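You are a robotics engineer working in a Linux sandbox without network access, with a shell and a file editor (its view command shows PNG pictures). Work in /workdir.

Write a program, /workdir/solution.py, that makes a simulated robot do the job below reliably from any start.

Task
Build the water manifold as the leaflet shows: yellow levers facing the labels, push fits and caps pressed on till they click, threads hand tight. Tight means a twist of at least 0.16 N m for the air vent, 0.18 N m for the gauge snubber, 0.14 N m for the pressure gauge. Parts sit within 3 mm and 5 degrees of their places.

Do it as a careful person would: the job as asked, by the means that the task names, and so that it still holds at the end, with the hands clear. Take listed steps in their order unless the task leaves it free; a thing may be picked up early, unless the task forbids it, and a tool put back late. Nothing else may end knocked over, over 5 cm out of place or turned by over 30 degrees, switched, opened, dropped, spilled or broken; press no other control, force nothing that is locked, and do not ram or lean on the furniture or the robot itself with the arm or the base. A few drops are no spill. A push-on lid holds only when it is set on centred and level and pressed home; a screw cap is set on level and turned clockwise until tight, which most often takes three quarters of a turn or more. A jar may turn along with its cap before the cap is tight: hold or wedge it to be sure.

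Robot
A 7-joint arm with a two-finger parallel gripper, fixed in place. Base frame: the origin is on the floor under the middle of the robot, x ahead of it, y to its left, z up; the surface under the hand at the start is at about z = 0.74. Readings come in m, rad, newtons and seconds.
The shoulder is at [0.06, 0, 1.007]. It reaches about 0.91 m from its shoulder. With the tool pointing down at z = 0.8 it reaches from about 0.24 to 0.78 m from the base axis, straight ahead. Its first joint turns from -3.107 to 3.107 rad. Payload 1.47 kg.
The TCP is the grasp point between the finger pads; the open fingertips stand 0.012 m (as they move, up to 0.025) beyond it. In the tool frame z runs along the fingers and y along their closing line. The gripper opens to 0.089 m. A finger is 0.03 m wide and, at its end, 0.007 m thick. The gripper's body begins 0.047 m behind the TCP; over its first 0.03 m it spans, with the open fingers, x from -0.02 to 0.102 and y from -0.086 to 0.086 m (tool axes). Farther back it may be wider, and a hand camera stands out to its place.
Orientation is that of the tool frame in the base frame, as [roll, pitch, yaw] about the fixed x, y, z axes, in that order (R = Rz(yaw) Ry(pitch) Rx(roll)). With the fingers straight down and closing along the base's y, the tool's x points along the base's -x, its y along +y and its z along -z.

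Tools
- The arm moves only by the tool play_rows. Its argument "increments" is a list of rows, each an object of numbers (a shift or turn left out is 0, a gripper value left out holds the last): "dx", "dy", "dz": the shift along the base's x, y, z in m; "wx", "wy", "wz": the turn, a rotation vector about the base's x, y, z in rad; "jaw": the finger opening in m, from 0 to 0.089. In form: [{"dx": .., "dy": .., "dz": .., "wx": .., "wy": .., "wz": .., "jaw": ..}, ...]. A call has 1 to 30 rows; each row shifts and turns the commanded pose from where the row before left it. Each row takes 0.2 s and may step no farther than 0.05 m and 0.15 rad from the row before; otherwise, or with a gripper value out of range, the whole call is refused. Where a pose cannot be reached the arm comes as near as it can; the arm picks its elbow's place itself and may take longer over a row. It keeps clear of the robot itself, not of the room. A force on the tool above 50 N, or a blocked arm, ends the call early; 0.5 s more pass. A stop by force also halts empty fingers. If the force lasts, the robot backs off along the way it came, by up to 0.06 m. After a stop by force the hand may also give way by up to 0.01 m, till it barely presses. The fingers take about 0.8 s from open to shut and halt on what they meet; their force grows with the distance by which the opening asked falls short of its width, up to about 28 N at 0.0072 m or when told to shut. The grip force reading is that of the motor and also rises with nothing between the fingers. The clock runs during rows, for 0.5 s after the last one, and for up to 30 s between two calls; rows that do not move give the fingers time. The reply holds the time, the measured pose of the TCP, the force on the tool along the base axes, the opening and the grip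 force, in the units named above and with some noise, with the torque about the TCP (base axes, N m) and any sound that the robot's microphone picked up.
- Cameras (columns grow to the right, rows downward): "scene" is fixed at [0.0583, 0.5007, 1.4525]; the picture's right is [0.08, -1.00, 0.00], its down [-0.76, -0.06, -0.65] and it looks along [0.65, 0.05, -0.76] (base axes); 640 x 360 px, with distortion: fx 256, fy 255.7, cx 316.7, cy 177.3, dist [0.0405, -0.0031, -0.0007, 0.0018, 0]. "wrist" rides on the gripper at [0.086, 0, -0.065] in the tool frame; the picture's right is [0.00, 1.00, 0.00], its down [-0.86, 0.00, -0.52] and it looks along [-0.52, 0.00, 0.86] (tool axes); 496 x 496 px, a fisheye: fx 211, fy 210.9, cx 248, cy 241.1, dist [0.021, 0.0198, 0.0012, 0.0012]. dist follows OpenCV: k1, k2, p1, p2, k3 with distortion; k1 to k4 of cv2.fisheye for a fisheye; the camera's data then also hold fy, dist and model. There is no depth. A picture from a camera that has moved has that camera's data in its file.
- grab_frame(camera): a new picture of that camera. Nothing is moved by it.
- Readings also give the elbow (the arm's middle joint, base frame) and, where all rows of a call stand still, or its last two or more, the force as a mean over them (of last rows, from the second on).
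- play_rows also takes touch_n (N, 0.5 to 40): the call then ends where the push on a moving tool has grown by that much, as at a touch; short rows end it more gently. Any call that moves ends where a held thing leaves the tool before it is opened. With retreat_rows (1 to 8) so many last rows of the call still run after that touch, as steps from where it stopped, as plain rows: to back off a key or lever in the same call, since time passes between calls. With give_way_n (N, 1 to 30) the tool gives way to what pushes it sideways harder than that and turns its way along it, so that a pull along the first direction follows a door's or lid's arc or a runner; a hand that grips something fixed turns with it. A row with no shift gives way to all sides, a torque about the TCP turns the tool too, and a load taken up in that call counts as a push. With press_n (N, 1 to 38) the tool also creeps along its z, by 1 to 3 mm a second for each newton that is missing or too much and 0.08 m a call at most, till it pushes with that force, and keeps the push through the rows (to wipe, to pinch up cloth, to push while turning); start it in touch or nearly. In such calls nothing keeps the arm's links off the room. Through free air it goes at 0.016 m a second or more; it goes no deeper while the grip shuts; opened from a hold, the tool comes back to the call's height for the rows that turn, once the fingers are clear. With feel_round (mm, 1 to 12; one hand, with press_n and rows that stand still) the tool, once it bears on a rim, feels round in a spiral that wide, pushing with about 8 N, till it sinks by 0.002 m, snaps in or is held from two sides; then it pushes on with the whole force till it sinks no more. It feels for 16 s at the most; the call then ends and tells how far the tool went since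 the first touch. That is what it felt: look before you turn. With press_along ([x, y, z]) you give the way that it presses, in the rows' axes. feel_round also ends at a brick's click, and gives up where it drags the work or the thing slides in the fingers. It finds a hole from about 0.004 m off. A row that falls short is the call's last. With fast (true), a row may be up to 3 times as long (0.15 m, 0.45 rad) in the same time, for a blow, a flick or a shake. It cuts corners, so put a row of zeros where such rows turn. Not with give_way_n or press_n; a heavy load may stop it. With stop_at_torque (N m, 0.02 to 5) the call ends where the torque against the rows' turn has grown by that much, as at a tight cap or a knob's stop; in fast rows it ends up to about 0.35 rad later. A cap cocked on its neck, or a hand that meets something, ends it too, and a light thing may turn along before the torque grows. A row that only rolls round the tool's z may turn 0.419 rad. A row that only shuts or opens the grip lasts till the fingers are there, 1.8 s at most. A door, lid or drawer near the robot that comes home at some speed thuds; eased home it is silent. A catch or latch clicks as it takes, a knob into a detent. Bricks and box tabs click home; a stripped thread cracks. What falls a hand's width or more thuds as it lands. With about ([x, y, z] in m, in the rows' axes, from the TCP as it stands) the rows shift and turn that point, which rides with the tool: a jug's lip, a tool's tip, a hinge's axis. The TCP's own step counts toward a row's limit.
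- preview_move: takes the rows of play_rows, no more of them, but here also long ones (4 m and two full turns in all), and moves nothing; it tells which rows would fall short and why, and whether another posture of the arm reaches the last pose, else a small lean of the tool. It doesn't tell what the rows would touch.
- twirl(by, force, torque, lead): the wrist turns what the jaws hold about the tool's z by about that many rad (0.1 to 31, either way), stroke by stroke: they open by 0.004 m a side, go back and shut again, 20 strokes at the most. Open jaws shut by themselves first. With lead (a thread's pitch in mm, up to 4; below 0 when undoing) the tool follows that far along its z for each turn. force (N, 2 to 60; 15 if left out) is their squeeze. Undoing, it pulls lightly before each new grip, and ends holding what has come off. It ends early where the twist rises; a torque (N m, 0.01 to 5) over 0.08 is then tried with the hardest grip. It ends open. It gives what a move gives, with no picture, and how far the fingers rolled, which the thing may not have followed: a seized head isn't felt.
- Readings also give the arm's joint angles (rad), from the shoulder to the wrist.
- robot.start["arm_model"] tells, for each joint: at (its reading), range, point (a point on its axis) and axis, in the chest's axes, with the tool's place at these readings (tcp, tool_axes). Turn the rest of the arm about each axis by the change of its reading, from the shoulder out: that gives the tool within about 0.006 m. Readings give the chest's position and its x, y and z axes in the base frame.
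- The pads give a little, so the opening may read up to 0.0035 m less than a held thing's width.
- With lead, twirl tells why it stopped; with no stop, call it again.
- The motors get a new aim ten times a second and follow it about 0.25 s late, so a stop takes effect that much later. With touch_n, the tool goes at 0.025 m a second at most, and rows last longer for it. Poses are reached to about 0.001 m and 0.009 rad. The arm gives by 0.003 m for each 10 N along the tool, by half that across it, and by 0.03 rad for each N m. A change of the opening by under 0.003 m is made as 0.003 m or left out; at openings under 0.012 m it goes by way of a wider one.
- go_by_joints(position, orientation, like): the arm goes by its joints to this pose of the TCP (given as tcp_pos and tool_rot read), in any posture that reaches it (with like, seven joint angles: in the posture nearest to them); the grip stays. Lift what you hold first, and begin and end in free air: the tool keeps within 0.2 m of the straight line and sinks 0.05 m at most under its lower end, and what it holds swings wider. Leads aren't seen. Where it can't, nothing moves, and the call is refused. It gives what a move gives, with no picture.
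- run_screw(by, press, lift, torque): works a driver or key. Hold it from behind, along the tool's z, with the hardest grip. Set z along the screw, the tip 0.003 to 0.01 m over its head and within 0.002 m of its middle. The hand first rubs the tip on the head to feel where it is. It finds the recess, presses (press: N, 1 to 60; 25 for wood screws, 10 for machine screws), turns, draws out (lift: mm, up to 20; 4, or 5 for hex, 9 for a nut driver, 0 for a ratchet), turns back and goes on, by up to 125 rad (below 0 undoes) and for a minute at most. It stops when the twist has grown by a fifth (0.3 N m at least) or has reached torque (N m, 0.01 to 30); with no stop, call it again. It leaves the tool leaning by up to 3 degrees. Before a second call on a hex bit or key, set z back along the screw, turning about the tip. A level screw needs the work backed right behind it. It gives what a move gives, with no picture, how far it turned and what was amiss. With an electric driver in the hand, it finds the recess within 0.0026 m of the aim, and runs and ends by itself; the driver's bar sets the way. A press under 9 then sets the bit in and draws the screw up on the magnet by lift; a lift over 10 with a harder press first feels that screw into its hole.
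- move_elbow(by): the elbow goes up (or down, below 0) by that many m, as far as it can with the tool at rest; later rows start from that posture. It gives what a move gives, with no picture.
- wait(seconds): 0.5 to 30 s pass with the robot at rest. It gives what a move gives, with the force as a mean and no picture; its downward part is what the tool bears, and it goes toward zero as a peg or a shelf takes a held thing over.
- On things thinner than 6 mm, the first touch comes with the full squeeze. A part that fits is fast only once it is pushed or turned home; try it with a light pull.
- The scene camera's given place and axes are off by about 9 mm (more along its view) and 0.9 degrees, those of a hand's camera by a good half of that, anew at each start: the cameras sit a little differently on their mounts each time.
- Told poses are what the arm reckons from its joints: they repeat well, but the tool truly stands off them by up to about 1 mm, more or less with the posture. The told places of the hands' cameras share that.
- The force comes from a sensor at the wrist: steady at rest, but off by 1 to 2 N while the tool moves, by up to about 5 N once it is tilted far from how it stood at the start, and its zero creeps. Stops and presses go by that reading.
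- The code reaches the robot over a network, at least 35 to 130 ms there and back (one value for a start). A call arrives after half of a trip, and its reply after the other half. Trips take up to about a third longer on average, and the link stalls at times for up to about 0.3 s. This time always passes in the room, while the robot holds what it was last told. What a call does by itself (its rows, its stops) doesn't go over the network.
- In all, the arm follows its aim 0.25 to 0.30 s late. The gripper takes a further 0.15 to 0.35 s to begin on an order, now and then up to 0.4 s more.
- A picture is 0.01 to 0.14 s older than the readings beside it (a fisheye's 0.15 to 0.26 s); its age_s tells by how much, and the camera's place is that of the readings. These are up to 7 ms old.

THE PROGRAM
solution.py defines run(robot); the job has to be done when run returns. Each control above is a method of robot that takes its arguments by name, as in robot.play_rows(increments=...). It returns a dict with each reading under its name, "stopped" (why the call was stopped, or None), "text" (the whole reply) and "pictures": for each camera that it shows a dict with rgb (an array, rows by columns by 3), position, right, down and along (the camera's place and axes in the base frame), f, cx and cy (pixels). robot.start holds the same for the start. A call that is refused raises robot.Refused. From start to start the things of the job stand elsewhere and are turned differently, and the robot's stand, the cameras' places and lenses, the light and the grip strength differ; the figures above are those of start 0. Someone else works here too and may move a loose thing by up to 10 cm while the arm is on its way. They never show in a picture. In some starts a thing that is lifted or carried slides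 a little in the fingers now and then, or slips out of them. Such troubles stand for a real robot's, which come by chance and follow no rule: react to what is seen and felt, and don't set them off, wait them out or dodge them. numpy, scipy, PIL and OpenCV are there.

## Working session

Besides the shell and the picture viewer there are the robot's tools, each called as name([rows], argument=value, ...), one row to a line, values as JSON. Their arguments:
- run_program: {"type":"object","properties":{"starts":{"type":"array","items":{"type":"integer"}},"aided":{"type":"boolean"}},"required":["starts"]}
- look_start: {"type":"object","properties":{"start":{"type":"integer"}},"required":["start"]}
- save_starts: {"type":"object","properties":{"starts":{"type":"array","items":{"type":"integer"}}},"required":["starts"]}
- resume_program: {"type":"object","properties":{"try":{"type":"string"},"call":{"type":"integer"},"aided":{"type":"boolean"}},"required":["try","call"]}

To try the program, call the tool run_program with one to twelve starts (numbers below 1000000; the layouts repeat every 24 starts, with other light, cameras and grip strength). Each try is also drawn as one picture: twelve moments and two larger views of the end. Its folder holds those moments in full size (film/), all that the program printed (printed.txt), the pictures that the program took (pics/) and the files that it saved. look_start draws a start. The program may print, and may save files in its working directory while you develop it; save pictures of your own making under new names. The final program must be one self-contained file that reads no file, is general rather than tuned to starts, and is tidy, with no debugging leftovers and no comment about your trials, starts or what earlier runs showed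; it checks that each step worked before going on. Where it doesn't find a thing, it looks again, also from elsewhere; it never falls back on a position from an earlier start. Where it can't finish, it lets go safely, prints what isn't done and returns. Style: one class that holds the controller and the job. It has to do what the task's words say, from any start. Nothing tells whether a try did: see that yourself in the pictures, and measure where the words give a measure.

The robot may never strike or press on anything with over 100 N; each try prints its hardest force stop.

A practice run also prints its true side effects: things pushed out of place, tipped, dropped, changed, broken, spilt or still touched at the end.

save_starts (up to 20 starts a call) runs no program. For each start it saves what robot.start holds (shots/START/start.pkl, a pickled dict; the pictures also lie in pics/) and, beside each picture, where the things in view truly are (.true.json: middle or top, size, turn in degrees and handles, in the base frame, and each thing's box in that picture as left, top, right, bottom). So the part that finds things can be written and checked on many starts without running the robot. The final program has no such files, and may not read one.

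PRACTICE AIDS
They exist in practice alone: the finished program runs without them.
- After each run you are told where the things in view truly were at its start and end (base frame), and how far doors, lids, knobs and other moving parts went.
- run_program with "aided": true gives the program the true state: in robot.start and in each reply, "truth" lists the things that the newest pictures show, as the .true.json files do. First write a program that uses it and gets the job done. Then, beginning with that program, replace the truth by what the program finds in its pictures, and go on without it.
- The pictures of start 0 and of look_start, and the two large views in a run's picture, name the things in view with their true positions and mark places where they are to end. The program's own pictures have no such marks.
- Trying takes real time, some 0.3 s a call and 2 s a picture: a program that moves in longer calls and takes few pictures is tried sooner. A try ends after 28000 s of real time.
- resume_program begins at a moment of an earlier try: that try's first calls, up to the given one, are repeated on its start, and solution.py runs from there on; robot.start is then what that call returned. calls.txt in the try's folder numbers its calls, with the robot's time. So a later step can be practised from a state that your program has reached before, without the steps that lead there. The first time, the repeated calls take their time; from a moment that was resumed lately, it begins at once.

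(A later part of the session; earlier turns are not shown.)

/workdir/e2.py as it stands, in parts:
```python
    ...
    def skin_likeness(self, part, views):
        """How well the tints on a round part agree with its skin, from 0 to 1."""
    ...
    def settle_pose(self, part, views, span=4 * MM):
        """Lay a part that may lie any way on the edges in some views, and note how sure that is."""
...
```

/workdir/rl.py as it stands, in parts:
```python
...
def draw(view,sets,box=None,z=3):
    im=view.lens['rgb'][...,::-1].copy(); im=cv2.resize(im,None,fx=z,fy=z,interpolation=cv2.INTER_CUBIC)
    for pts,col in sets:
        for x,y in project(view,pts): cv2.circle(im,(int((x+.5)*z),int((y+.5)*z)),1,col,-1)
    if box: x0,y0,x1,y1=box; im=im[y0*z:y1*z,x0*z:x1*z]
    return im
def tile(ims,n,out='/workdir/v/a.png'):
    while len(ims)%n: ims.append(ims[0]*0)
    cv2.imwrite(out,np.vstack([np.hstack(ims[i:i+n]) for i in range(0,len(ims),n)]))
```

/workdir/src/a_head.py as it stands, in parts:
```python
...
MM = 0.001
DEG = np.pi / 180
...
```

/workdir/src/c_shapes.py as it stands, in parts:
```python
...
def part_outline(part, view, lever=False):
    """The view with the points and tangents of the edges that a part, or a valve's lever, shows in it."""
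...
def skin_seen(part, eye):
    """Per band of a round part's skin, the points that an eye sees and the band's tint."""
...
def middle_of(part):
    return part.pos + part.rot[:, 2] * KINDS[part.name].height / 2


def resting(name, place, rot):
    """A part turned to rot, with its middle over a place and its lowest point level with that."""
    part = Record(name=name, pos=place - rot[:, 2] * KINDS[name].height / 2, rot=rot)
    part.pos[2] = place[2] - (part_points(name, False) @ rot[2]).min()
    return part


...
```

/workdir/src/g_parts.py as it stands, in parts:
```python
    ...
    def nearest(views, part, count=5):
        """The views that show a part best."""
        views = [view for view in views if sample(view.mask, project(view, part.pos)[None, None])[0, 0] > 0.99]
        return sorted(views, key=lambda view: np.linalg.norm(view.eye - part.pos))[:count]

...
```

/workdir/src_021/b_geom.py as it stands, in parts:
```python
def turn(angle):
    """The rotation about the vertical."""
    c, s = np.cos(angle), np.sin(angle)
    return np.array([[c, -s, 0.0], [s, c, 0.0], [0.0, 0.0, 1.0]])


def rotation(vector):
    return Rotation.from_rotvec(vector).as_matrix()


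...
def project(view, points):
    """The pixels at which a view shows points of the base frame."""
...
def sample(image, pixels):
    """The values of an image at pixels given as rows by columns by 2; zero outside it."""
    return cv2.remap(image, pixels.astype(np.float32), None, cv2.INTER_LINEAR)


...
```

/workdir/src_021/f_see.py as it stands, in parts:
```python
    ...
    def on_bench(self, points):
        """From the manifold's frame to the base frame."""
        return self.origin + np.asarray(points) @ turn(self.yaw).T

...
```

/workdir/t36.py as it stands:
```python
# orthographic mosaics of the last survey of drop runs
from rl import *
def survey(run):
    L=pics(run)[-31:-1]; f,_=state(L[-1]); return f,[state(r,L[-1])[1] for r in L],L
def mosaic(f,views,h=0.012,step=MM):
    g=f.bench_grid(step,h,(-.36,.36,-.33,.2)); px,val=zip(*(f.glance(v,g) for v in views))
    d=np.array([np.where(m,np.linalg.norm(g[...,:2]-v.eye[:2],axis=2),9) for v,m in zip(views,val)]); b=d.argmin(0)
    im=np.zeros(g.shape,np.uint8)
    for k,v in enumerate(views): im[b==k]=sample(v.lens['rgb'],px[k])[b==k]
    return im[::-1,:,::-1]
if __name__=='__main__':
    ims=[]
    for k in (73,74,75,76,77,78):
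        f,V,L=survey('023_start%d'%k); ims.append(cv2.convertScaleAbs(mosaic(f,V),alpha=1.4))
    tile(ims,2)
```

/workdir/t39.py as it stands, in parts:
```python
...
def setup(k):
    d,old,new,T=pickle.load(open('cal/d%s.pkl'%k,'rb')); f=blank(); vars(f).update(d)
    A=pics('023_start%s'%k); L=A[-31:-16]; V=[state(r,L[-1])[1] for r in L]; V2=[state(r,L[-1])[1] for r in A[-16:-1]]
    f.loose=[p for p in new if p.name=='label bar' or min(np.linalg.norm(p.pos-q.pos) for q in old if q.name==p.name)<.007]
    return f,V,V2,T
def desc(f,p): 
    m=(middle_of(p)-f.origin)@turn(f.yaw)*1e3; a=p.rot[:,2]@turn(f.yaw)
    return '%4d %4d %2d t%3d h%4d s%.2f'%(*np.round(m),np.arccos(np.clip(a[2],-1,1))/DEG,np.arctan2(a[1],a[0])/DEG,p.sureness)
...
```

```bash
cd /workdir; cat > seeds.py <<'E'
from t39 import *
# name, u, n, tilt, heading of the axis, lift
SEEDS={73:[('blue riser',-42,-141,90,113,0),('valve',-272,-202,90,90,0),('test cap',-94,-200,90,-60,0),('test cap',51,-129,90,0,0),('gauge snubber',-256,-92,90,0,0),('pressure gauge',-247,135,180,0,0)],
74:[('valve',-65,-240,90,-120,0),('valve',-95,-73,90,180,0),('pressure gauge',162,123,180,0,0),('vent cap',-102,-44,180,0,0),('test cap',65,-140,0,0,0),('test cap',-4,-132,0,0,0)],
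75:[('valve',-88,-241,90,154,0),('valve',-55,-75,90,-60,0),('red riser',32,-61,90,122,13),('test cap',-357,-196,90,-116,0),('pressure gauge',236,8,90,-15,0),('air vent',-324,-114,90,-116,0),('vent cap',-311,-6,0,0,0),('test cap',2,-289,0,0,0)],
76:[('blue riser',-209,-81,90,-168,0),('red riser',-106,-94,67,-90,0),('valve',-222,-199,45,100,0),('gauge snubber',44,-167,90,-89,0),('vent cap',5,-47,90,30,0),('test cap',-10,-166,180,0,0),('test cap',3,-108,0,0,0)],
77:[('red riser',-39,101,90,15,0),('valve',-150,66,90,138,0),('valve',-86,112,90,25,0),('test cap',-128,-101,90,0,0),('test cap',99,-61,90,90,0),('pressure gauge',86,-142,180,0,0)],
78:[('red riser',-158,-82,90,122,0),('valve',-246,-276,90,180,0),('valve',-258,-106,90,180,0),('valve',-195,-100,90,45,0),('test cap',16,-103,90,0,0),('gauge snubber',-20,-101,90,50,0),('air vent',-153,90,90,108,0)]}
def seed(f,s):
    name,u,n,t,h,l=s; return resting(name,f.on_bench([u*MM,n*MM,l*MM]),turn(f.yaw+h*DEG)@rotation([0,t*DEG,0]))
if __name__=='__main__':
    S={}; ims=[]
    for k in SEEDS:
        f,V,V2,T=setup(k)
        for s in SEEDS[k]:
            p=seed(f,s); vs=f.nearest(V,p); f.settle_pose(p,vs); lk=f.skin_likeness(p,vs)
            print(k,s[0][-8:],desc(f,p),'%.2f %.2f'%(p.sureness/lk,lk),end=' | ' if len(ims)%2==0 else '\n')
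            x,y=project(vs[0],middle_of(p)).astype(int); im=draw(vs[0],[(part_outline(p,vs[0])[1][::2],(0,255,0))],None,2); im=cv2.getRectSubPix(im,(160,160),(2.*x,2.*y)); ims.append(cv2.convertScaleAbs(im,alpha=1.4))
            for v in vs:
                for b,(pts,tint) in enumerate(skin_seen(p,v.eye)):
                    if len(pts): px=project(v,pts[None]); S.setdefault((s[0],b,tint),[]).extend((sample(v.tones,px)-f.wood)[sample(v.mask,px)>.99])
    print()
    for (n,b,t),v in sorted(S.items()):
        if v: print(n[-8:],b,t,np.median(v,0).round(2),np.std(v,0).round(2))
    tile(ims,8)
E
python3 seeds.py
```

```text
73 ue riser  -40 -140  8 t 89 h 114 s0.16 0.30 0.54 | 73 valve -272 -202 13 t 88 h  89 s0.07 0.22 0.30
73 test cap  -92 -199 12 t 87 h -62 s0.09 0.20 0.44 | 73 test cap   52 -128 11 t 85 h   8 s0.09 0.17 0.52
73  snubber -256  -92 13 t 90 h  -6 s0.10 0.19 0.51 | 73 re gauge -247  135 17 t176 h 121 s0.19 0.34 0.57
74 valve  -65 -240  8 t100 h-128 s0.06 0.19 0.30 | 74 valve  -95  -73 13 t 93 h-174 s0.09 0.25 0.37
74 re gauge  162  124 18 t177 h  85 s0.19 0.35 0.54 | 74 vent cap -102  -44  7 t176 h  96 s0.14 0.33 0.41
74 test cap   64 -140  9 t  5 h -14 s0.14 0.32 0.45 | 74 test cap   -4 -132 10 t  3 h  -2 s0.12 0.27 0.46
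75 valve  -88 -241 13 t 88 h 154 s0.11 0.23 0.48 | 75 valve  -56  -78 11 t 90 h -56 s0.09 0.23 0.39
75 ed riser   33  -61 21 t 93 h 122 s0.13 0.32 0.41 | 75 test cap -358 -196 12 t 90 h-116 s0.19 0.29 0.66
75 re gauge  236    8 23 t 88 h -15 s0.13 0.29 0.46 | 75 air vent -324 -114 17 t 86 h-116 s0.11 0.18 0.62
75 vent cap -311   -6  6 t  3 h  14 s0.12 0.27 0.43 | 75 test cap    1 -289 10 t  2 h -19 s0.15 0.34 0.43
76 ue riser -210  -80  8 t 92 h-170 s0.13 0.26 0.49 | 76 ed riser -105  -94 26 t 66 h -89 s0.12 0.27 0.43
76 valve -222 -199 28 t 43 h 107 s0.13 0.28 0.46 | 76  snubber   44 -167 13 t 89 h -89 s0.09 0.19 0.48
76 vent cap    5  -47  7 t 86 h  40 s0.09 0.22 0.41 | 76 test cap  -10 -165 10 t178 h-151 s0.09 0.28 0.32
76 test cap    3 -108  9 t  2 h -49 s0.14 0.30 0.48 | 77 ed riser  -39  101  8 t 89 h  15 s0.13 0.28 0.46
77 valve -153   66  8 t 98 h 138 s0.04 0.17 0.23 | 77 valve  -84  110 12 t 86 h  18 s0.08 0.25 0.32
77 test cap -128 -100 13 t 77 h  -3 s0.04 0.09 0.50 | 77 test cap   98  -63 14 t108 h  85 s0.08 0.16 0.52
77 re gauge   86 -142 17 t179 h -25 s0.10 0.27 0.37 | 78 ed riser -157  -81  8 t 90 h 123 s0.12 0.27 0.42
78 valve -246 -276 13 t 91 h 179 s0.11 0.24 0.45 | 78 valve -258 -108 12 t 90 h-173 s0.06 0.22 0.28
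78 valve -193  -99 12 t 83 h  42 s0.05 0.20 0.26 | 78 test cap   18 -103 11 t 89 h  14 s0.06 0.14 0.41
78  snubber  -20 -101 12 t 89 h  50 s0.10 0.16 0.62 | 78 air vent -153   90 17 t 84 h 108 s0.09 0.15 0.56

air vent 0 (-1.3, 0.12, -0.18) [-0.77  0.26 -0.16] [0.58 0.18 0.15]
air vent 1 (-0.2, 0.01, -0.23) [-0.41  0.04 -0.27] [0.32 0.05 0.12]
air vent 2 (-0.2, 0.01, -0.23) [-0.31  0.03 -0.26] [0.32 0.05 0.12]
ue riser 0 (-0.6, -0.37, 0.72) [-0.43 -0.4   0.75] [0.35 0.22 0.35]
ue riser 1 (-0.6, -0.37, 0.72) [-0.66 -0.43  0.75] [0.37 0.14 0.12]
ue riser 2 (-0.4, -0.17, 0.29) [-1.09 -0.06  0.27] [0.36 0.07 0.12]
ue riser 3 (-0.2, 0.01, -0.23) [-0.54  0.04 -0.21] [0.31 0.06 0.14]
 snubber 0 (-1.3, 0.12, -0.18) [-0.83 -0.06  0.15] [0.34 0.11 0.14]
 snubber 1 (0.0, -0.09, 0.16) [-0.  -0.1  0.2] [0.35 0.08 0.13]
 snubber 2 (0.0, -0.09, 0.16) [-0.29 -0.08  0.17] [0.36 0.06 0.11]
 snubber 3 (-0.2, 0.01, -0.23) [-0.53  0.05 -0.22] [0.35 0.07 0.15]
 snubber 4 (-0.2, 0.01, -0.23) [-1.06  0.16 -0.48] [0.12 0.03 0.08]
re gauge 0 (-1.3, 0.12, -0.18) [-1.23  0.09 -0.38] [0.4  0.11 0.17]
re gauge 1 (-0.2, 0.01, -0.23) [-0.26  0.01 -0.19] [0.52 0.09 0.2 ]
re gauge 2 (-0.2, 0.01, -0.23) [-0.61  0.02 -0.24] [0.45 0.07 0.16]
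re gauge 3 (-0.4, -0.17, 0.29) [-0.88 -0.13  0.23] [0.5  0.08 0.16]
re gauge 4 (-0.4, -0.17, 0.29) [-0.87 -0.11  0.2 ] [0.43 0.1  0.17]
ed riser 0 (-0.7, 0.8, 0.03) [-0.57  0.81  0.12] [0.39 0.22 0.1 ]
ed riser 1 (-0.7, 0.8, 0.03) [-0.54  0.8   0.13] [0.33 0.16 0.08]
ed riser 2 (-0.4, -0.17, 0.29) [-0.84  0.14  0.13] [0.3  0.12 0.08]
ed riser 3 (-0.2, 0.01, -0.23) [-0.41  0.06 -0.22] [0.29 0.07 0.1 ]
test cap 0 (-0.4, -0.17, 0.29) [-1.21 -0.14  0.24] [0.68 0.09 0.15]
test cap 1 (-0.4, -0.17, 0.29) [-1.04 -0.08  0.19] [0.52 0.09 0.14]
test cap 2 (-0.4, -0.17, 0.29) [-0.6  -0.16  0.3 ] [0.52 0.07 0.11]
valve 0 (-1.3, 0.12, -0.18) [-1.86  0.04  0.05] [0.62 0.26 0.14]
valve 1 (-0.4, -0.17, 0.29) [-1.2   0.01  0.08] [0.58 0.18 0.12]
valve 2 (-0.4, -0.17, 0.29) [-0.69  0.01 -0.06] [0.48 0.09 0.15]
valve 3 (-0.2, 0.01, -0.23) [-0.44  0.05 -0.27] [0.4  0.11 0.16]
valve 4 (0.65, -0.17, 0.27) [-0.13 -0.07  0.15] [0.52 0.18 0.2 ]
valve 5 (0.65, -0.17, 0.27) [-0.26 -0.03  0.14] [0.66 0.26 0.15]
valve 6 (-1.3, 0.12, -0.18) [-1.38  0.09 -0.02] [0.55 0.21 0.2 ]
vent cap 0 (0.0, 0.46, -0.38) [-0.23  0.43 -0.26] [0.49 0.1  0.13]
vent cap 1 (0.0, 0.46, -0.38) [-0.55  0.45 -0.27] [0.59 0.18 0.22]
vent cap 2 (0.0, 0.46, -0.38) [-0.14  0.48 -0.44] [0.37 0.19 0.23]
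```

View /workdir/v/a.png

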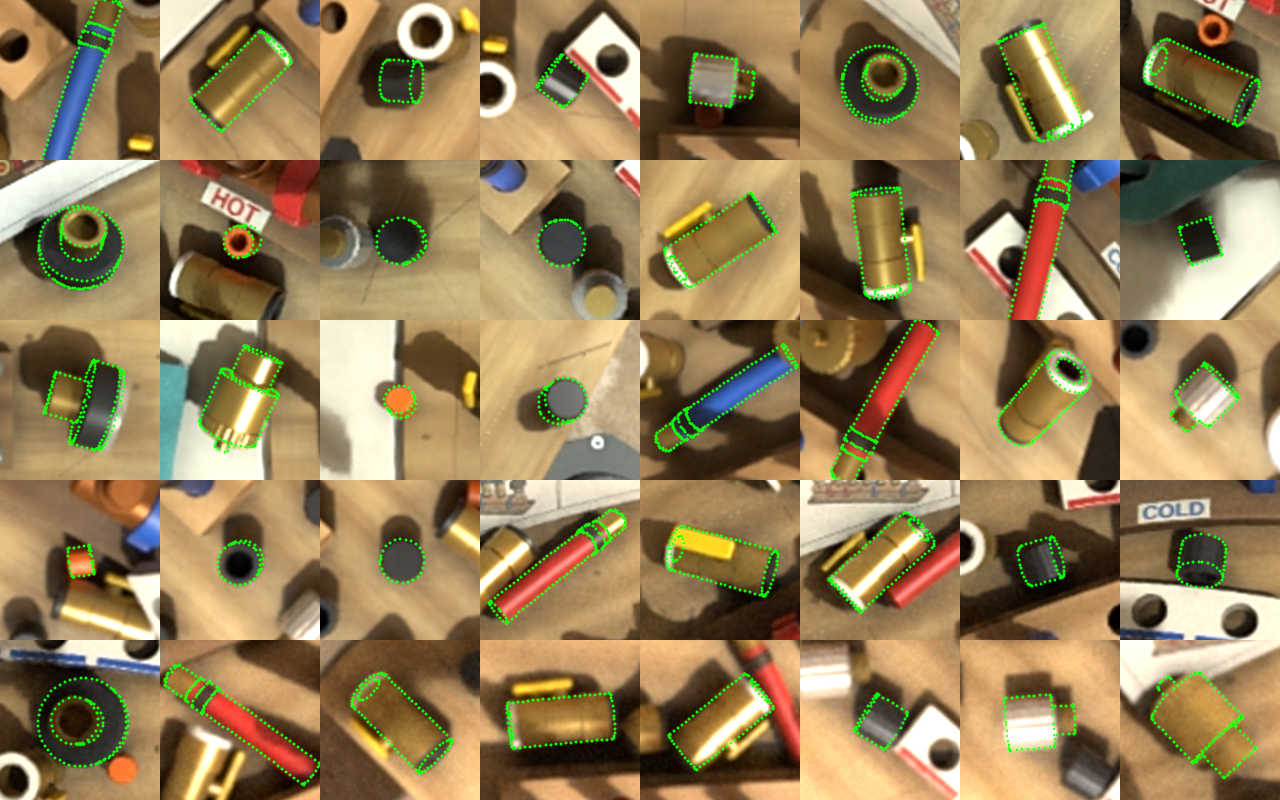

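```bash
cd /workdir; ls; wc -l src/*.py; cat build.sh
```

```text
__pycache__
ba.py
ba2.py
base.py
base2.py
build.sh
cal
cam.py
data.py
dev.py
devdrop.py
devlog.py
e1.py
e2.py
ed.py
fit.py
fit1.py
leaf.npz
meas.py
mock.py
mock2.py
obs.py
pics
rl.py
runs
seeds.py
shots
showlog.py
solution.py
src
src_020
src_021
start0
t1.py
t10.py
t11.py
t12.py
t13.py
t14.py
t15.py
t16.py
t17.py
t18.py
t19.py
t2.py
t20.py
t21.py
t22.py
t23.py
t24.py
t25.py
t26.py
t27.py
t28.py
t29.py
t3.py
t30.py
t31.py
t32.py
t33.py
t34.py
t35.py
t36.py
t37.py
t38.py
t39.py
t4.py
t5.py
t6.py
t7.py
t8.py
t9.py
tr.py
tv.py
v
x0.npy
  159 src/a_head.py
   88 src/b_geom.py
  152 src/c_shapes.py
   69 src/c_tool.py
   21 src/d_class.py
  195 src/e_move.py
  188 src/f_see.py
  152 src/g_parts.py
   61 src/g_stray.py
  149 src/h_plan.py
  332 src/i_job.py
 1566 total
cd /workdir; cat src/*.py > solution.py; [ "$1" = final ] || cat devlog.py >> solution.py; python3 -m py_compile solution.py; wc -l solution.py
```

```bash
cd /workdir; cat src/a_head.py src/b_geom.py src/c_shapes.py
```

```text
"""Builds the water manifold of the leaflet with a seven-joint arm and a wrist camera."""

import contextlib
import functools
import itertools
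from types import SimpleNamespace as Record

import cv2
import numpy as np
from scipy.optimize import least_squares
from scipy.spatial.transform import Rotation

MM = 0.001
DEG = np.pi / 180
UP = np.array([0.0, 0.0, 1.0])
BENCH_HEIGHT = 0.74
WIDE = 0.089
CAMERA = np.array([0.086, 0.0, -0.065])

# The manifold's frame: x from the hot end to the cold end, y away from the labels, z up from the bench.
BENCH = (-0.40, 0.40, -0.38, 0.26)
CELL = 3 * MM
LEAFLET_LEAN = 30 * DEG
PLATE = (0.2, 0.038)
HOT_PORT, COLD_PORT = -0.165, 0.165
STUBS = -0.103 + 0.05 * np.arange(5)
CLAMPS = ((-0.135, (0.8, 0.3)), (-0.076, (0.8, 0.3)), (0.0205, (-0.6, 0.8)), (0.128, (-0.6, 0.8)))

# Round shapes are stacks of drums: radius, lower and upper height. Boxes are two opposite corners.
STUB = MM * np.array([(10.2, 50, 57.5), (7.9, 57.5, 76.5)])
PORT = MM * np.array([(11.4, 50, 58), (7.9, 58, 68.5)])
LEVER = MM * np.array([(-5.5, -22.5, 23), (5.5, -18.5, 58)])
BAR = MM * np.array([(-124, -16, 0), (124, 16, 14)])
BAR_HOLES = 0.05 * np.arange(-2, 3)

# Tints are log brightness, red against green and blue against green, each compared with the bench's wood.
BRASS, STEEL, WHITE = (-0.2, 0.01, -0.23), (0.0, -0.09, 0.16), (0.65, -0.17, 0.27)
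GREY, BORE, HOLE = (-0.4, -0.17, 0.29), (-1.3, 0.12, -0.18), (-0.8, -0.1, 0.15)
RED, BLUE = (-0.7, 0.8, 0.03), (-0.6, -0.37, 0.72)
ORANGE, YELLOW = (0.0, 0.46, -0.38), (-0.1, 0.02, -0.8)
TINT_SPREAD = np.array([0.65, 0.16, 0.2], np.float32)
SURE = 0.08


# The hand's leans in degrees, each with what it costs when ways to do a step are compared.
LEANS = ((25, 0.0), (12, 1.5), (0, 2.5), (38, 3.0))


def make_grip(width, height, lean, cost, ahead=0, centre=(0, 0), flat=False):
    """A way to hold a part, from millimetres and degrees.

    height is where the fingers end above its foot; ahead is how far it sits toward the pads' front edge;
    centre is the middle of the grip in its own frame; a flat grip closes along the part's y only.
    """
    return Record(width=MM * width, height=MM * height, lean=DEG * lean, cost=cost, ahead=MM * ahead,
                  centre=MM * np.array([*centre, 0]), flat=flat)


def round_grips(width, *heights):
    return [make_grip(width, height, lean, cost + 1.2 * k + ahead / 2, ahead)
            for k, height in enumerate(heights) for lean, cost in LEANS
            for ahead in (0, 8) if not ahead or (k == 0 and lean < 20)]


def make_kind(count, drums, rim, tints, grips, foot=0):
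    """A kind of part, from millimetres.

    rim is the radius and height of its plainest circle; tints are the rings seen from above, by inner radius,
    outer radius, height and tint; foot is its height in its rack.
    """
    drums = MM * np.array(drums, float).reshape(-1, 3)
    return Record(count=count, drums=drums, rim=MM * np.array(rim), foot=MM * foot,
                  width=grips[0].width, height=max(drums[:, 2], default=BAR[1, 2]),
                  tints=[(MM * inner, MM * outer, MM * level, tint) for inner, outer, level, tint in tints],
                  grips=sorted(grips, key=lambda grip: grip.cost))


RISER = [(7.9, 0, 72.5), (8.8, 72.5, 79.5), (7.9, 79.5, 85), (7.3, 85, 100), (5.5, 100, 102)]
OVER_LEVER = [make_grip(36, 34, lean, cost + 12, centre=(0, -4.5), flat=True) for lean, cost in LEANS]
UNDER_RISER = [make_grip(27, 34, 45, 8, ahead=8), make_grip(27, 30, 52, 9, ahead=8)]
ALONG_BAR = [make_grip(32, 3, 0, abs(x) / 30, centre=(x, 0), flat=True) for x in (0, 35, -35, 70, -70, 90, -90, 105, -105)]
KINDS = {
    "gauge snubber": make_kind(1, [(14.4, 0, 24), (7.8, 24, 35.5)], (14.3, 25),
                               [(10, 13, 25, STEEL), (0, 6, 36.4, BRASS)], round_grips(28.6, 4, 11)),
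    "pressure gauge": make_kind(1, [(12, 0, 19), (24.5, 19, 33), (23.3, 33, 36)], (24, 38),
                                [(4, 19, 38, WHITE)], round_grips(50, 12, 22)),
    "air vent": make_kind(1, [(12, 0, 18), (18.5, 18, 51.5), (4.5, 51.5, 62.5)], (18.5, 52),
                          [(7, 16, 52, BRASS)], round_grips(37, 25, 35)),
    "vent cap": make_kind(1, [(8.5, 0, 12.5)], (8.3, 13), [(0, 6, 13, ORANGE)], round_grips(16.6, 3)),
    "valve": make_kind(5, [(13.4, 0, 58.7)], (8, 59),
                       [(9.5, 12.5, 60, WHITE), (0, 6, 60, BORE)], round_grips(27, 34, 43) + OVER_LEVER + UNDER_RISER),
    "red riser": make_kind(2, RISER, (7.5, 102),
                           [(0, 5, 102, BRASS), (0, 4, 44, RED)], round_grips(17, 50, 68), 8),
    "blue riser": make_kind(3, RISER, (7.5, 102),
                            [(0, 5, 102, BRASS), (0, 4, 44, BLUE)], round_grips(17, 50, 68), 8),
    "label bar": make_kind(1, [], (10, 14), [(11.5, 13.5, 14, WHITE), (0, 7, 14, HOLE)], ALONG_BAR),
    "test cap": make_kind(5, [(12.2, 0, 19)], (12.5, 21), [(0, 10, 21, GREY)], round_grips(25, 4, 9)),
}

# The bands of the round parts' skins, from the foot up: radius and height at either edge in millimetres, and tint.
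RISER_TIP = [(8.8, 73.5, 8.8, 78.5, GREY), (7.3, 87, 7.3, 99, BRASS)]
SKINS = {
    "gauge snubber": [(0, 0, 5, 0, BORE), (14.4, 2, 14.4, 22, STEEL), (13, 24, 10, 24, STEEL),
                      (7.8, 27, 7.8, 34, BRASS), (6, 36, 0, 36, BRASS)],
    "pressure gauge": [(0, 0, 5, 0, BORE), (9, 0, 11, 0, BRASS), (12, 2, 12, 16, BRASS), (15, 19, 23, 19, GREY),
                       (24.5, 21, 24.5, 31, GREY), (19, 38, 4, 38, WHITE)],
    "air vent": [(0, 0, 5, 0, BORE), (12, 2, 12, 15, BRASS), (18.5, 20, 18.5, 50, BRASS), (16, 52, 7, 52, BRASS)],
    "vent cap": [(6, 0, 7.5, 0, ORANGE), (8.5, 2, 8.5, 11, ORANGE), (6, 13, 0, 13, ORANGE)],
    "valve": [(0, 0, 6, 0, BORE), (9.5, 0, 12, 0, GREY), (13, 0.5, 13, 1.5, GREY), (13, 6, 13, 52, BRASS),
              (13.4, 57, 13.4, 58, WHITE), (12.5, 60, 9.5, 60, WHITE), (6, 60, 0, 60, BORE)],
    "red riser": [(7.9, 3, 7.9, 35, RED), (7.9, 38, 7.9, 70, RED), *RISER_TIP],
    "blue riser": [(7.9, 3, 7.9, 35, BLUE), (7.9, 38, 7.9, 70, BLUE), *RISER_TIP],
    "test cap": [(0, 0, 11, 0, GREY), (12.2, 2, 12.2, 18, GREY), (10, 21, 0, 21, GREY)],
}


def make_seat(name, along, entry, home, twist=0.0):
    """Where a part goes: the heights of its foot on entering and when home, and the twist that a thread needs."""
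    return Record(name=name, along=along, entry=MM * entry, home=MM * home, twist=twist)


# The leaflet's steps, in order.
SEATS = [
    make_seat("gauge snubber", COLD_PORT, 68.5, 58, 0.18),
    make_seat("pressure gauge", COLD_PORT, 94.5, 84, 0.14),
    make_seat("air vent", HOT_PORT, 68.5, 59, 0.16),
    make_seat("vent cap", HOT_PORT, 122, 113),
    *(make_seat("valve", along, 76.5, 58) for along in STUBS),
    *(make_seat("red riser", along, 118, 98) for along in STUBS[:2]),
    *(make_seat("blue riser", along, 118, 98) for along in STUBS[2:]),
    make_seat("label bar", STUBS[2], 200, 118),
    *(make_seat("test cap", along, 200, 184.5) for along in STUBS),
]

# The survey's views: the camera's place in the manifold's frame, and the hand's heading and lean in degrees.
SURVEY = [(-0.25, 0.05, 0.27, 30, 34), (-0.13, 0.04, 0.25, -25, 26), (-0.03, 0.0, 0.24, 30, 15),
          (0.09, 0.03, 0.25, -30, 38), (0.21, 0.02, 0.26, 0, 26), (0.27, -0.12, 0.26, -50, 15),
          (0.24, -0.26, 0.25, -60, 32), (0.12, -0.15, 0.25, 0, 8), (0.09, -0.26, 0.25, 60, 30),
          (0.0, -0.12, 0.25, 45, 10), (-0.05, -0.26, 0.25, -60, 32), (-0.13, -0.09, 0.26, -20, 8),
          (-0.17, -0.26, 0.26, 45, 20), (-0.29, -0.22, 0.26, 45, 32), (-0.26, -0.07, 0.26, 0, 10)]

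HEADINGS = np.arange(0, 360, 7.5) * DEG
SLACK = 10 * MM
TIGHT = 2.0
PUSH = 33.0
SPARE_TWIST = 0.18
THREAD_LEAD = 1.6 * MM
MOST_TURNS = 5.5
ATTEMPTS = 5
RACK_TOP = 31 * MM

# A part has entered once it is this far below the rim. The spots that it tries, ahead and aside, the likeliest first.
BITE = 3.2 * MM
PROBES = sorted(((1.7 * MM * (ahead + aside % 2 / 2), 1.5 * MM * aside) for ahead in range(-5, 6) for aside in range(-2, 3)),
                key=lambda spot: np.hypot(spot[0], 1.8 * spot[1]))[:25]


class Trouble(Exception):
    """A step can't be done as planned."""


def turn(angle):
    """The rotation about the vertical."""
    c, s = np.cos(angle), np.sin(angle)
    return np.array([[c, -s, 0.0], [s, c, 0.0], [0.0, 0.0, 1.0]])


def rotation(vector):
    return Rotation.from_rotvec(vector).as_matrix()


def rotation_vector(matrix):
    return Rotation.from_matrix(matrix).as_rotvec()


def heading_of(matrix):
    """The direction of a frame's x axis, seen from above."""
    return np.arctan2(matrix[1, 0], matrix[0, 0])


def wrap(angle):
    return (angle + np.pi) % (2 * np.pi) - np.pi


def unit(vectors):
    return vectors / (np.linalg.norm(vectors, axis=-1, keepdims=True) + 1e-12)


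def project(view, points):
    """The pixels at which a view shows points of the base frame."""
    x, y, z = np.moveaxis((points - view.eye) @ view.axes.T, -1, 0)
    lens, k = view.lens, view.lens["dist"]
    if lens["model"] == "fisheye":
        r = np.hypot(x, y) + 1e-9
        t = np.arctan2(r, z)
        scale = t * np.polyval([k[3], k[2], k[1], k[0], 1.0], t * t) / r
    else:
        z = np.maximum(z, 0.3 * np.hypot(x, y) + 1e-6)
        scale = np.polyval([k[4], k[1], k[0], 1.0], (x * x + y * y) / z**2) / z
    return np.stack([x * scale * lens["f"] + lens["cx"], y * scale * lens["fy"] + lens["cy"]], -1)


def fisheye_rays(lens, pixels):
    """The directions of pixels in the axes of a fisheye camera."""
    xy = (pixels - [lens["cx"], lens["cy"]]) / [lens["f"], lens["fy"]]
    angles = np.linspace(0.0, 1.5, 600)
    radii = angles * np.polyval([*lens["dist"][3::-1], 1.0], angles**2)
    t = np.interp(np.linalg.norm(xy, axis=-1), radii, angles)[..., None]
    return np.concatenate([unit(xy) * np.sin(t), np.cos(t)], -1)


def sample(image, pixels):
    """The values of an image at pixels given as rows by columns by 2; zero outside it."""
    return cv2.remap(image, pixels.astype(np.float32), None, cv2.INTER_LINEAR)


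def blur(image, sigma):
    return cv2.GaussianBlur(image, (0, 0), sigma)


def tones(rgb):
    """Log brightness, red against green and blue against green."""
    r, g, b = np.moveaxis(np.log(rgb.astype(np.float32) + 10), -1, 0)
    return np.stack([(r + g + b) / 3, r - g, b - g], -1)


def resemblance(tints, tint):
    """How like a tint some tints are, from 0 to 1, allowing for shade."""
    misfit = (tints - np.float32(tint)) / TINT_SPREAD
    misfit[..., 0] = np.maximum(misfit[..., 0], misfit[..., 0] / -1.6)
    return 1 / (1 + (misfit**2).sum(-1))


def median_where(values, valid):
    """The median over the first axis of the valid values."""
    ordered = np.sort(np.where(valid[..., None], values, np.float32(9)), 0)
    count = valid.sum(0)[None, ..., None]
    return sum(np.take_along_axis(ordered, np.maximum(count - k, 0) // 2, 0)[0] for k in (0, 1)) / 2


def edge_tensor(rgb):
    """Per pixel, the products of the x and y slopes of brightness and colour."""
    r, g, b = np.moveaxis(blur(rgb.astype(np.float32), 0.7), -1, 0)
    grey = (r + g + b) / 3
    dy, dx = np.gradient(np.dstack([grey, 1.5 * (r - g), 1.5 * (b - g)]), axis=(0, 1))
    tensor = np.dstack([(dx * dx).sum(2), 2 * (dx * dy).sum(2), (dy * dy).sum(2)])
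    return tensor / (blur(grey, 5)[..., None] + 15) ** 2


def drum_outline(drums, eye, step=1.5 * MM):
    """Points and tangents of the edges that a stack of coaxial drums shows to an eye."""
    toward = np.arctan2(eye[1], eye[0])
    points, tangents = [], []
    for radius, low, high in drums:
        angles = toward + np.linspace(0, 2 * np.pi, int(2 * np.pi * radius / step), endpoint=False)
        ring = np.c_[np.cos(angles), np.sin(angles), 0 * angles]
        for height in (low, high):
            points.append(radius * ring + height * UP)
            tangents.append(np.cross(UP, ring))
        heights = np.arange(low + step / 2, high, step)[:, None]
        for side in (-1, 1):
            angle = toward + side * np.arccos(min(1.0, radius / (np.hypot(*eye[:2]) + 1e-9)))
            points.append(radius * turn(angle)[:, 0] + heights * UP)
            tangents.append(np.ones_like(heights) * UP)
    points, tangents = np.vstack(points), np.vstack(tangents)
    seen = ~hidden_by_drums(points, eye, drums)
    return points[seen], tangents[seen]


def box_outline(corners, eye, step=1.5 * MM):
    """Points and tangents of the edges that a box shows to an eye."""
    points, tangents = [], []
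    for axis, sides in itertools.product(range(3), itertools.product((0, 1), repeat=2)):
        others = np.delete(np.arange(3), axis)
        if any((eye[k] > corners[side, k]) == side for k, side in zip(others, sides)):
            for value in np.arange(corners[0, axis] + step / 2, corners[1, axis], step):
                points.append(np.insert(corners[sides, others], axis, value))
                tangents.append(np.eye(3)[axis])
    return np.array(points), np.array(tangents)


def circle(radius, height, along=0.0, count=32):
    """Points and tangents of a level circle."""
    angles = np.linspace(0, 2 * np.pi, count, endpoint=False)
    ring = np.c_[np.cos(angles), np.sin(angles), 0 * angles]
    return radius * ring + [along, 0, height], np.cross(UP, ring)


def part_outline(part, view, lever=False):
    """The view with the points and tangents of the edges that a part, or a valve's lever, shows in it."""
    kind, eye = KINDS[part.name], (view.eye - part.pos) @ part.rot
    if lever:
        points, tangents = box_outline(LEVER, eye, 0.7 * MM)
        seen = ~hidden_by_drums(points, eye, kind.drums)
        pieces = [(points[seen], tangents[seen])]
    elif part.name == "label bar":
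        pieces = [box_outline(BAR, eye, 4 * MM)] + [circle(*kind.rim, along) for along in BAR_HOLES]
    else:
        pieces = [drum_outline(kind.drums, eye)] + [circle(*kind.rim)] * (part.name == "valve")
    points, tangents = map(np.vstack, zip(*pieces))
    return view, part.pos + points @ part.rot.T, tangents @ part.rot.T


def skin_seen(part, eye):
    """Per band of a round part's skin, the points that an eye sees and the band's tint."""
    eye, ring = (eye - part.pos) @ part.rot, circle(1.0, 0.0, count=16)[0]
    for *edges, tint in SKINS[part.name]:
        start, end = MM * np.reshape(edges, (2, 2))
        radii, heights = np.linspace(start, end, 2 + int(np.linalg.norm(end - start) / (6 * MM))).T[..., None, None]
        points, (outward, upward) = radii * ring + heights * UP, unit(end - start)
        points = points[((upward * ring - outward * UP) * unit(eye - points)).sum(2) > 0.35]
        yield part.pos + points[~hidden_by_drums(points, eye, KINDS[part.name].drums)] @ part.rot.T, tint


def middle_of(part):
    return part.pos + part.rot[:, 2] * KINDS[part.name].height / 2


def resting(name, place, rot):
    """A part turned to rot, with its middle over a place and its lowest point level with that."""
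    part = Record(name=name, pos=place - rot[:, 2] * KINDS[name].height / 2, rot=rot)
    part.pos[2] = place[2] - (part_points(name, False) @ rot[2]).min()
    return part


def hidden_by_drums(points, eye, drums):
    sight = points[:, None] + unit(eye - points)[:, None] * np.geomspace(0.8 * MM, 0.08, 16)[:, None]
    radius, height = np.hypot(sight[..., :1], sight[..., 1:2]), sight[..., 2:]
    return ((radius < drums[:, 0] - 0.2 * MM) & (height > drums[:, 1] - 1e-5) & (height < drums[:, 2])).any((1, 2))


def fit_outline(sights, moves, levels=3):
    """Search the mix of small moves that best lays an outline on the edges in some views.

    sights holds (view, points, tangents); moves(points) gives the points' greatest shift by each move.
    Returns the share of each move, and by how much the edges there run along the outline rather than across.
    """
    def strength(trials, turned=False):
        total = 0.0
        for view, pixels, slopes, (x, y) in prepared:
            weights = np.float32([x * x, x * y, y * y] if turned else [y * y, -x * y, x * x])
            tensor = sample(view.edges, pixels + np.tensordot(trials, slopes, 1))
            slope = np.sqrt(np.maximum(np.einsum("tpk,kp->tp", tensor, weights), 0))
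            total = total + (slope / (slope + 0.15)).sum(1)
        return total / sum(len(pixels) for _, pixels, _, _ in prepared)

    prepared, span, best = [], 1.0, np.zeros(len(moves(np.zeros((1, 3)))))
    for view, points, tangents in sights:
        pixels = project(view, points)
        clear = sample(view.mask, pixels[None])[0] > 0.99 if len(points) else []
        if np.any(clear):
            points, tangents, pixels = points[clear], tangents[clear], pixels[clear]
            slopes = [(project(view, points + 0.1 * move) - pixels) / 0.1 for move in moves(points)]
            prepared.append((view, pixels, np.array(slopes), unit(project(view, points + 1e-5 * tangents) - pixels).T))
    if not prepared:
        return best, 0.0
    count = {1: 25, 2: 17, 3: 11}.get(len(best), 7)
    for _ in range(levels):
        trials = best + span * np.array(list(itertools.product(np.linspace(-1, 1, count), repeat=len(best))))
        best, span = trials[strength(trials).argmax()], span * 2.5 / (count - 1)
    return best, float((strength(best[None]) - strength(best[None], turned=True))[0])


def peak_offset(surface):
    """Where a correlation surface peaks, from its middle; None if it has no clear peak."""
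    _, top, _, (x, y) = cv2.minMaxLoc(surface)
    if top < 0.8 or min(x, y) == 0 or max(x, y) == len(surface) - 1:
        return None
    w = surface[y - 1:y + 2, x - 1:x + 2]
    mixed = (w[2, 2] + w[0, 0] - w[0, 2] - w[2, 0]) / 4
    bend = -np.array([[w[1, 2] + w[1, 0] - 2 * top, mixed], [mixed, w[2, 1] + w[0, 1] - 2 * top]])
    if np.linalg.eigvalsh(bend)[0] < 0.02:
        return None
    return np.linalg.solve(bend, [(w[1, 2] - w[1, 0]) / 2, (w[2, 1] - w[0, 1]) / 2]) + [x, y] - len(surface) // 2


def posts_of(part):
    """A part as an obstacle: upright posts, each by x, y, radius and the height of its top."""
    kind, slope = KINDS[part.name], np.hypot(*part.rot[:2, 2])
    if part.name == "label bar":
        posts = [(x, y, BAR[1, 2], 9 * MM) for x in np.linspace(-0.117, 0.117, 25) for y in (-8 * MM, 8 * MM)]
    else:
        posts = []
        for radius, low, high in kind.drums:
            inset = min(0.6 * radius * slope, (high - low) / 2)
            heights = np.linspace(low + inset, high - inset, 2 + int(slope * (high - low) / radius * 2))
            posts += [(0, 0, height, radius) for height in (heights if part.rot[2, 2] < 0.99 else [high])]
    if part.name == "valve":
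        heights = np.linspace(LEVER[1, 2], LEVER[0, 2], 1 + int(8 * slope))
        posts += [(x, -20.5 * MM, height, 2.5 * MM) for height in heights for x in (-3.5 * MM, 0, 3.5 * MM)]
    posts = np.array(posts)
    x, y, top = (part.pos + posts[:, :3] @ part.rot.T).T
    return np.c_[x, y, posts[:, 3], top + slope * posts[:, 3]]


def gap_between(first, second):
    """The least level distance between two sets of posts."""
    distances = np.linalg.norm(first[:, None, :2] - second[:, :2], axis=2)
    return (distances - first[:, 2:3] - second[:, 2]).min()
```

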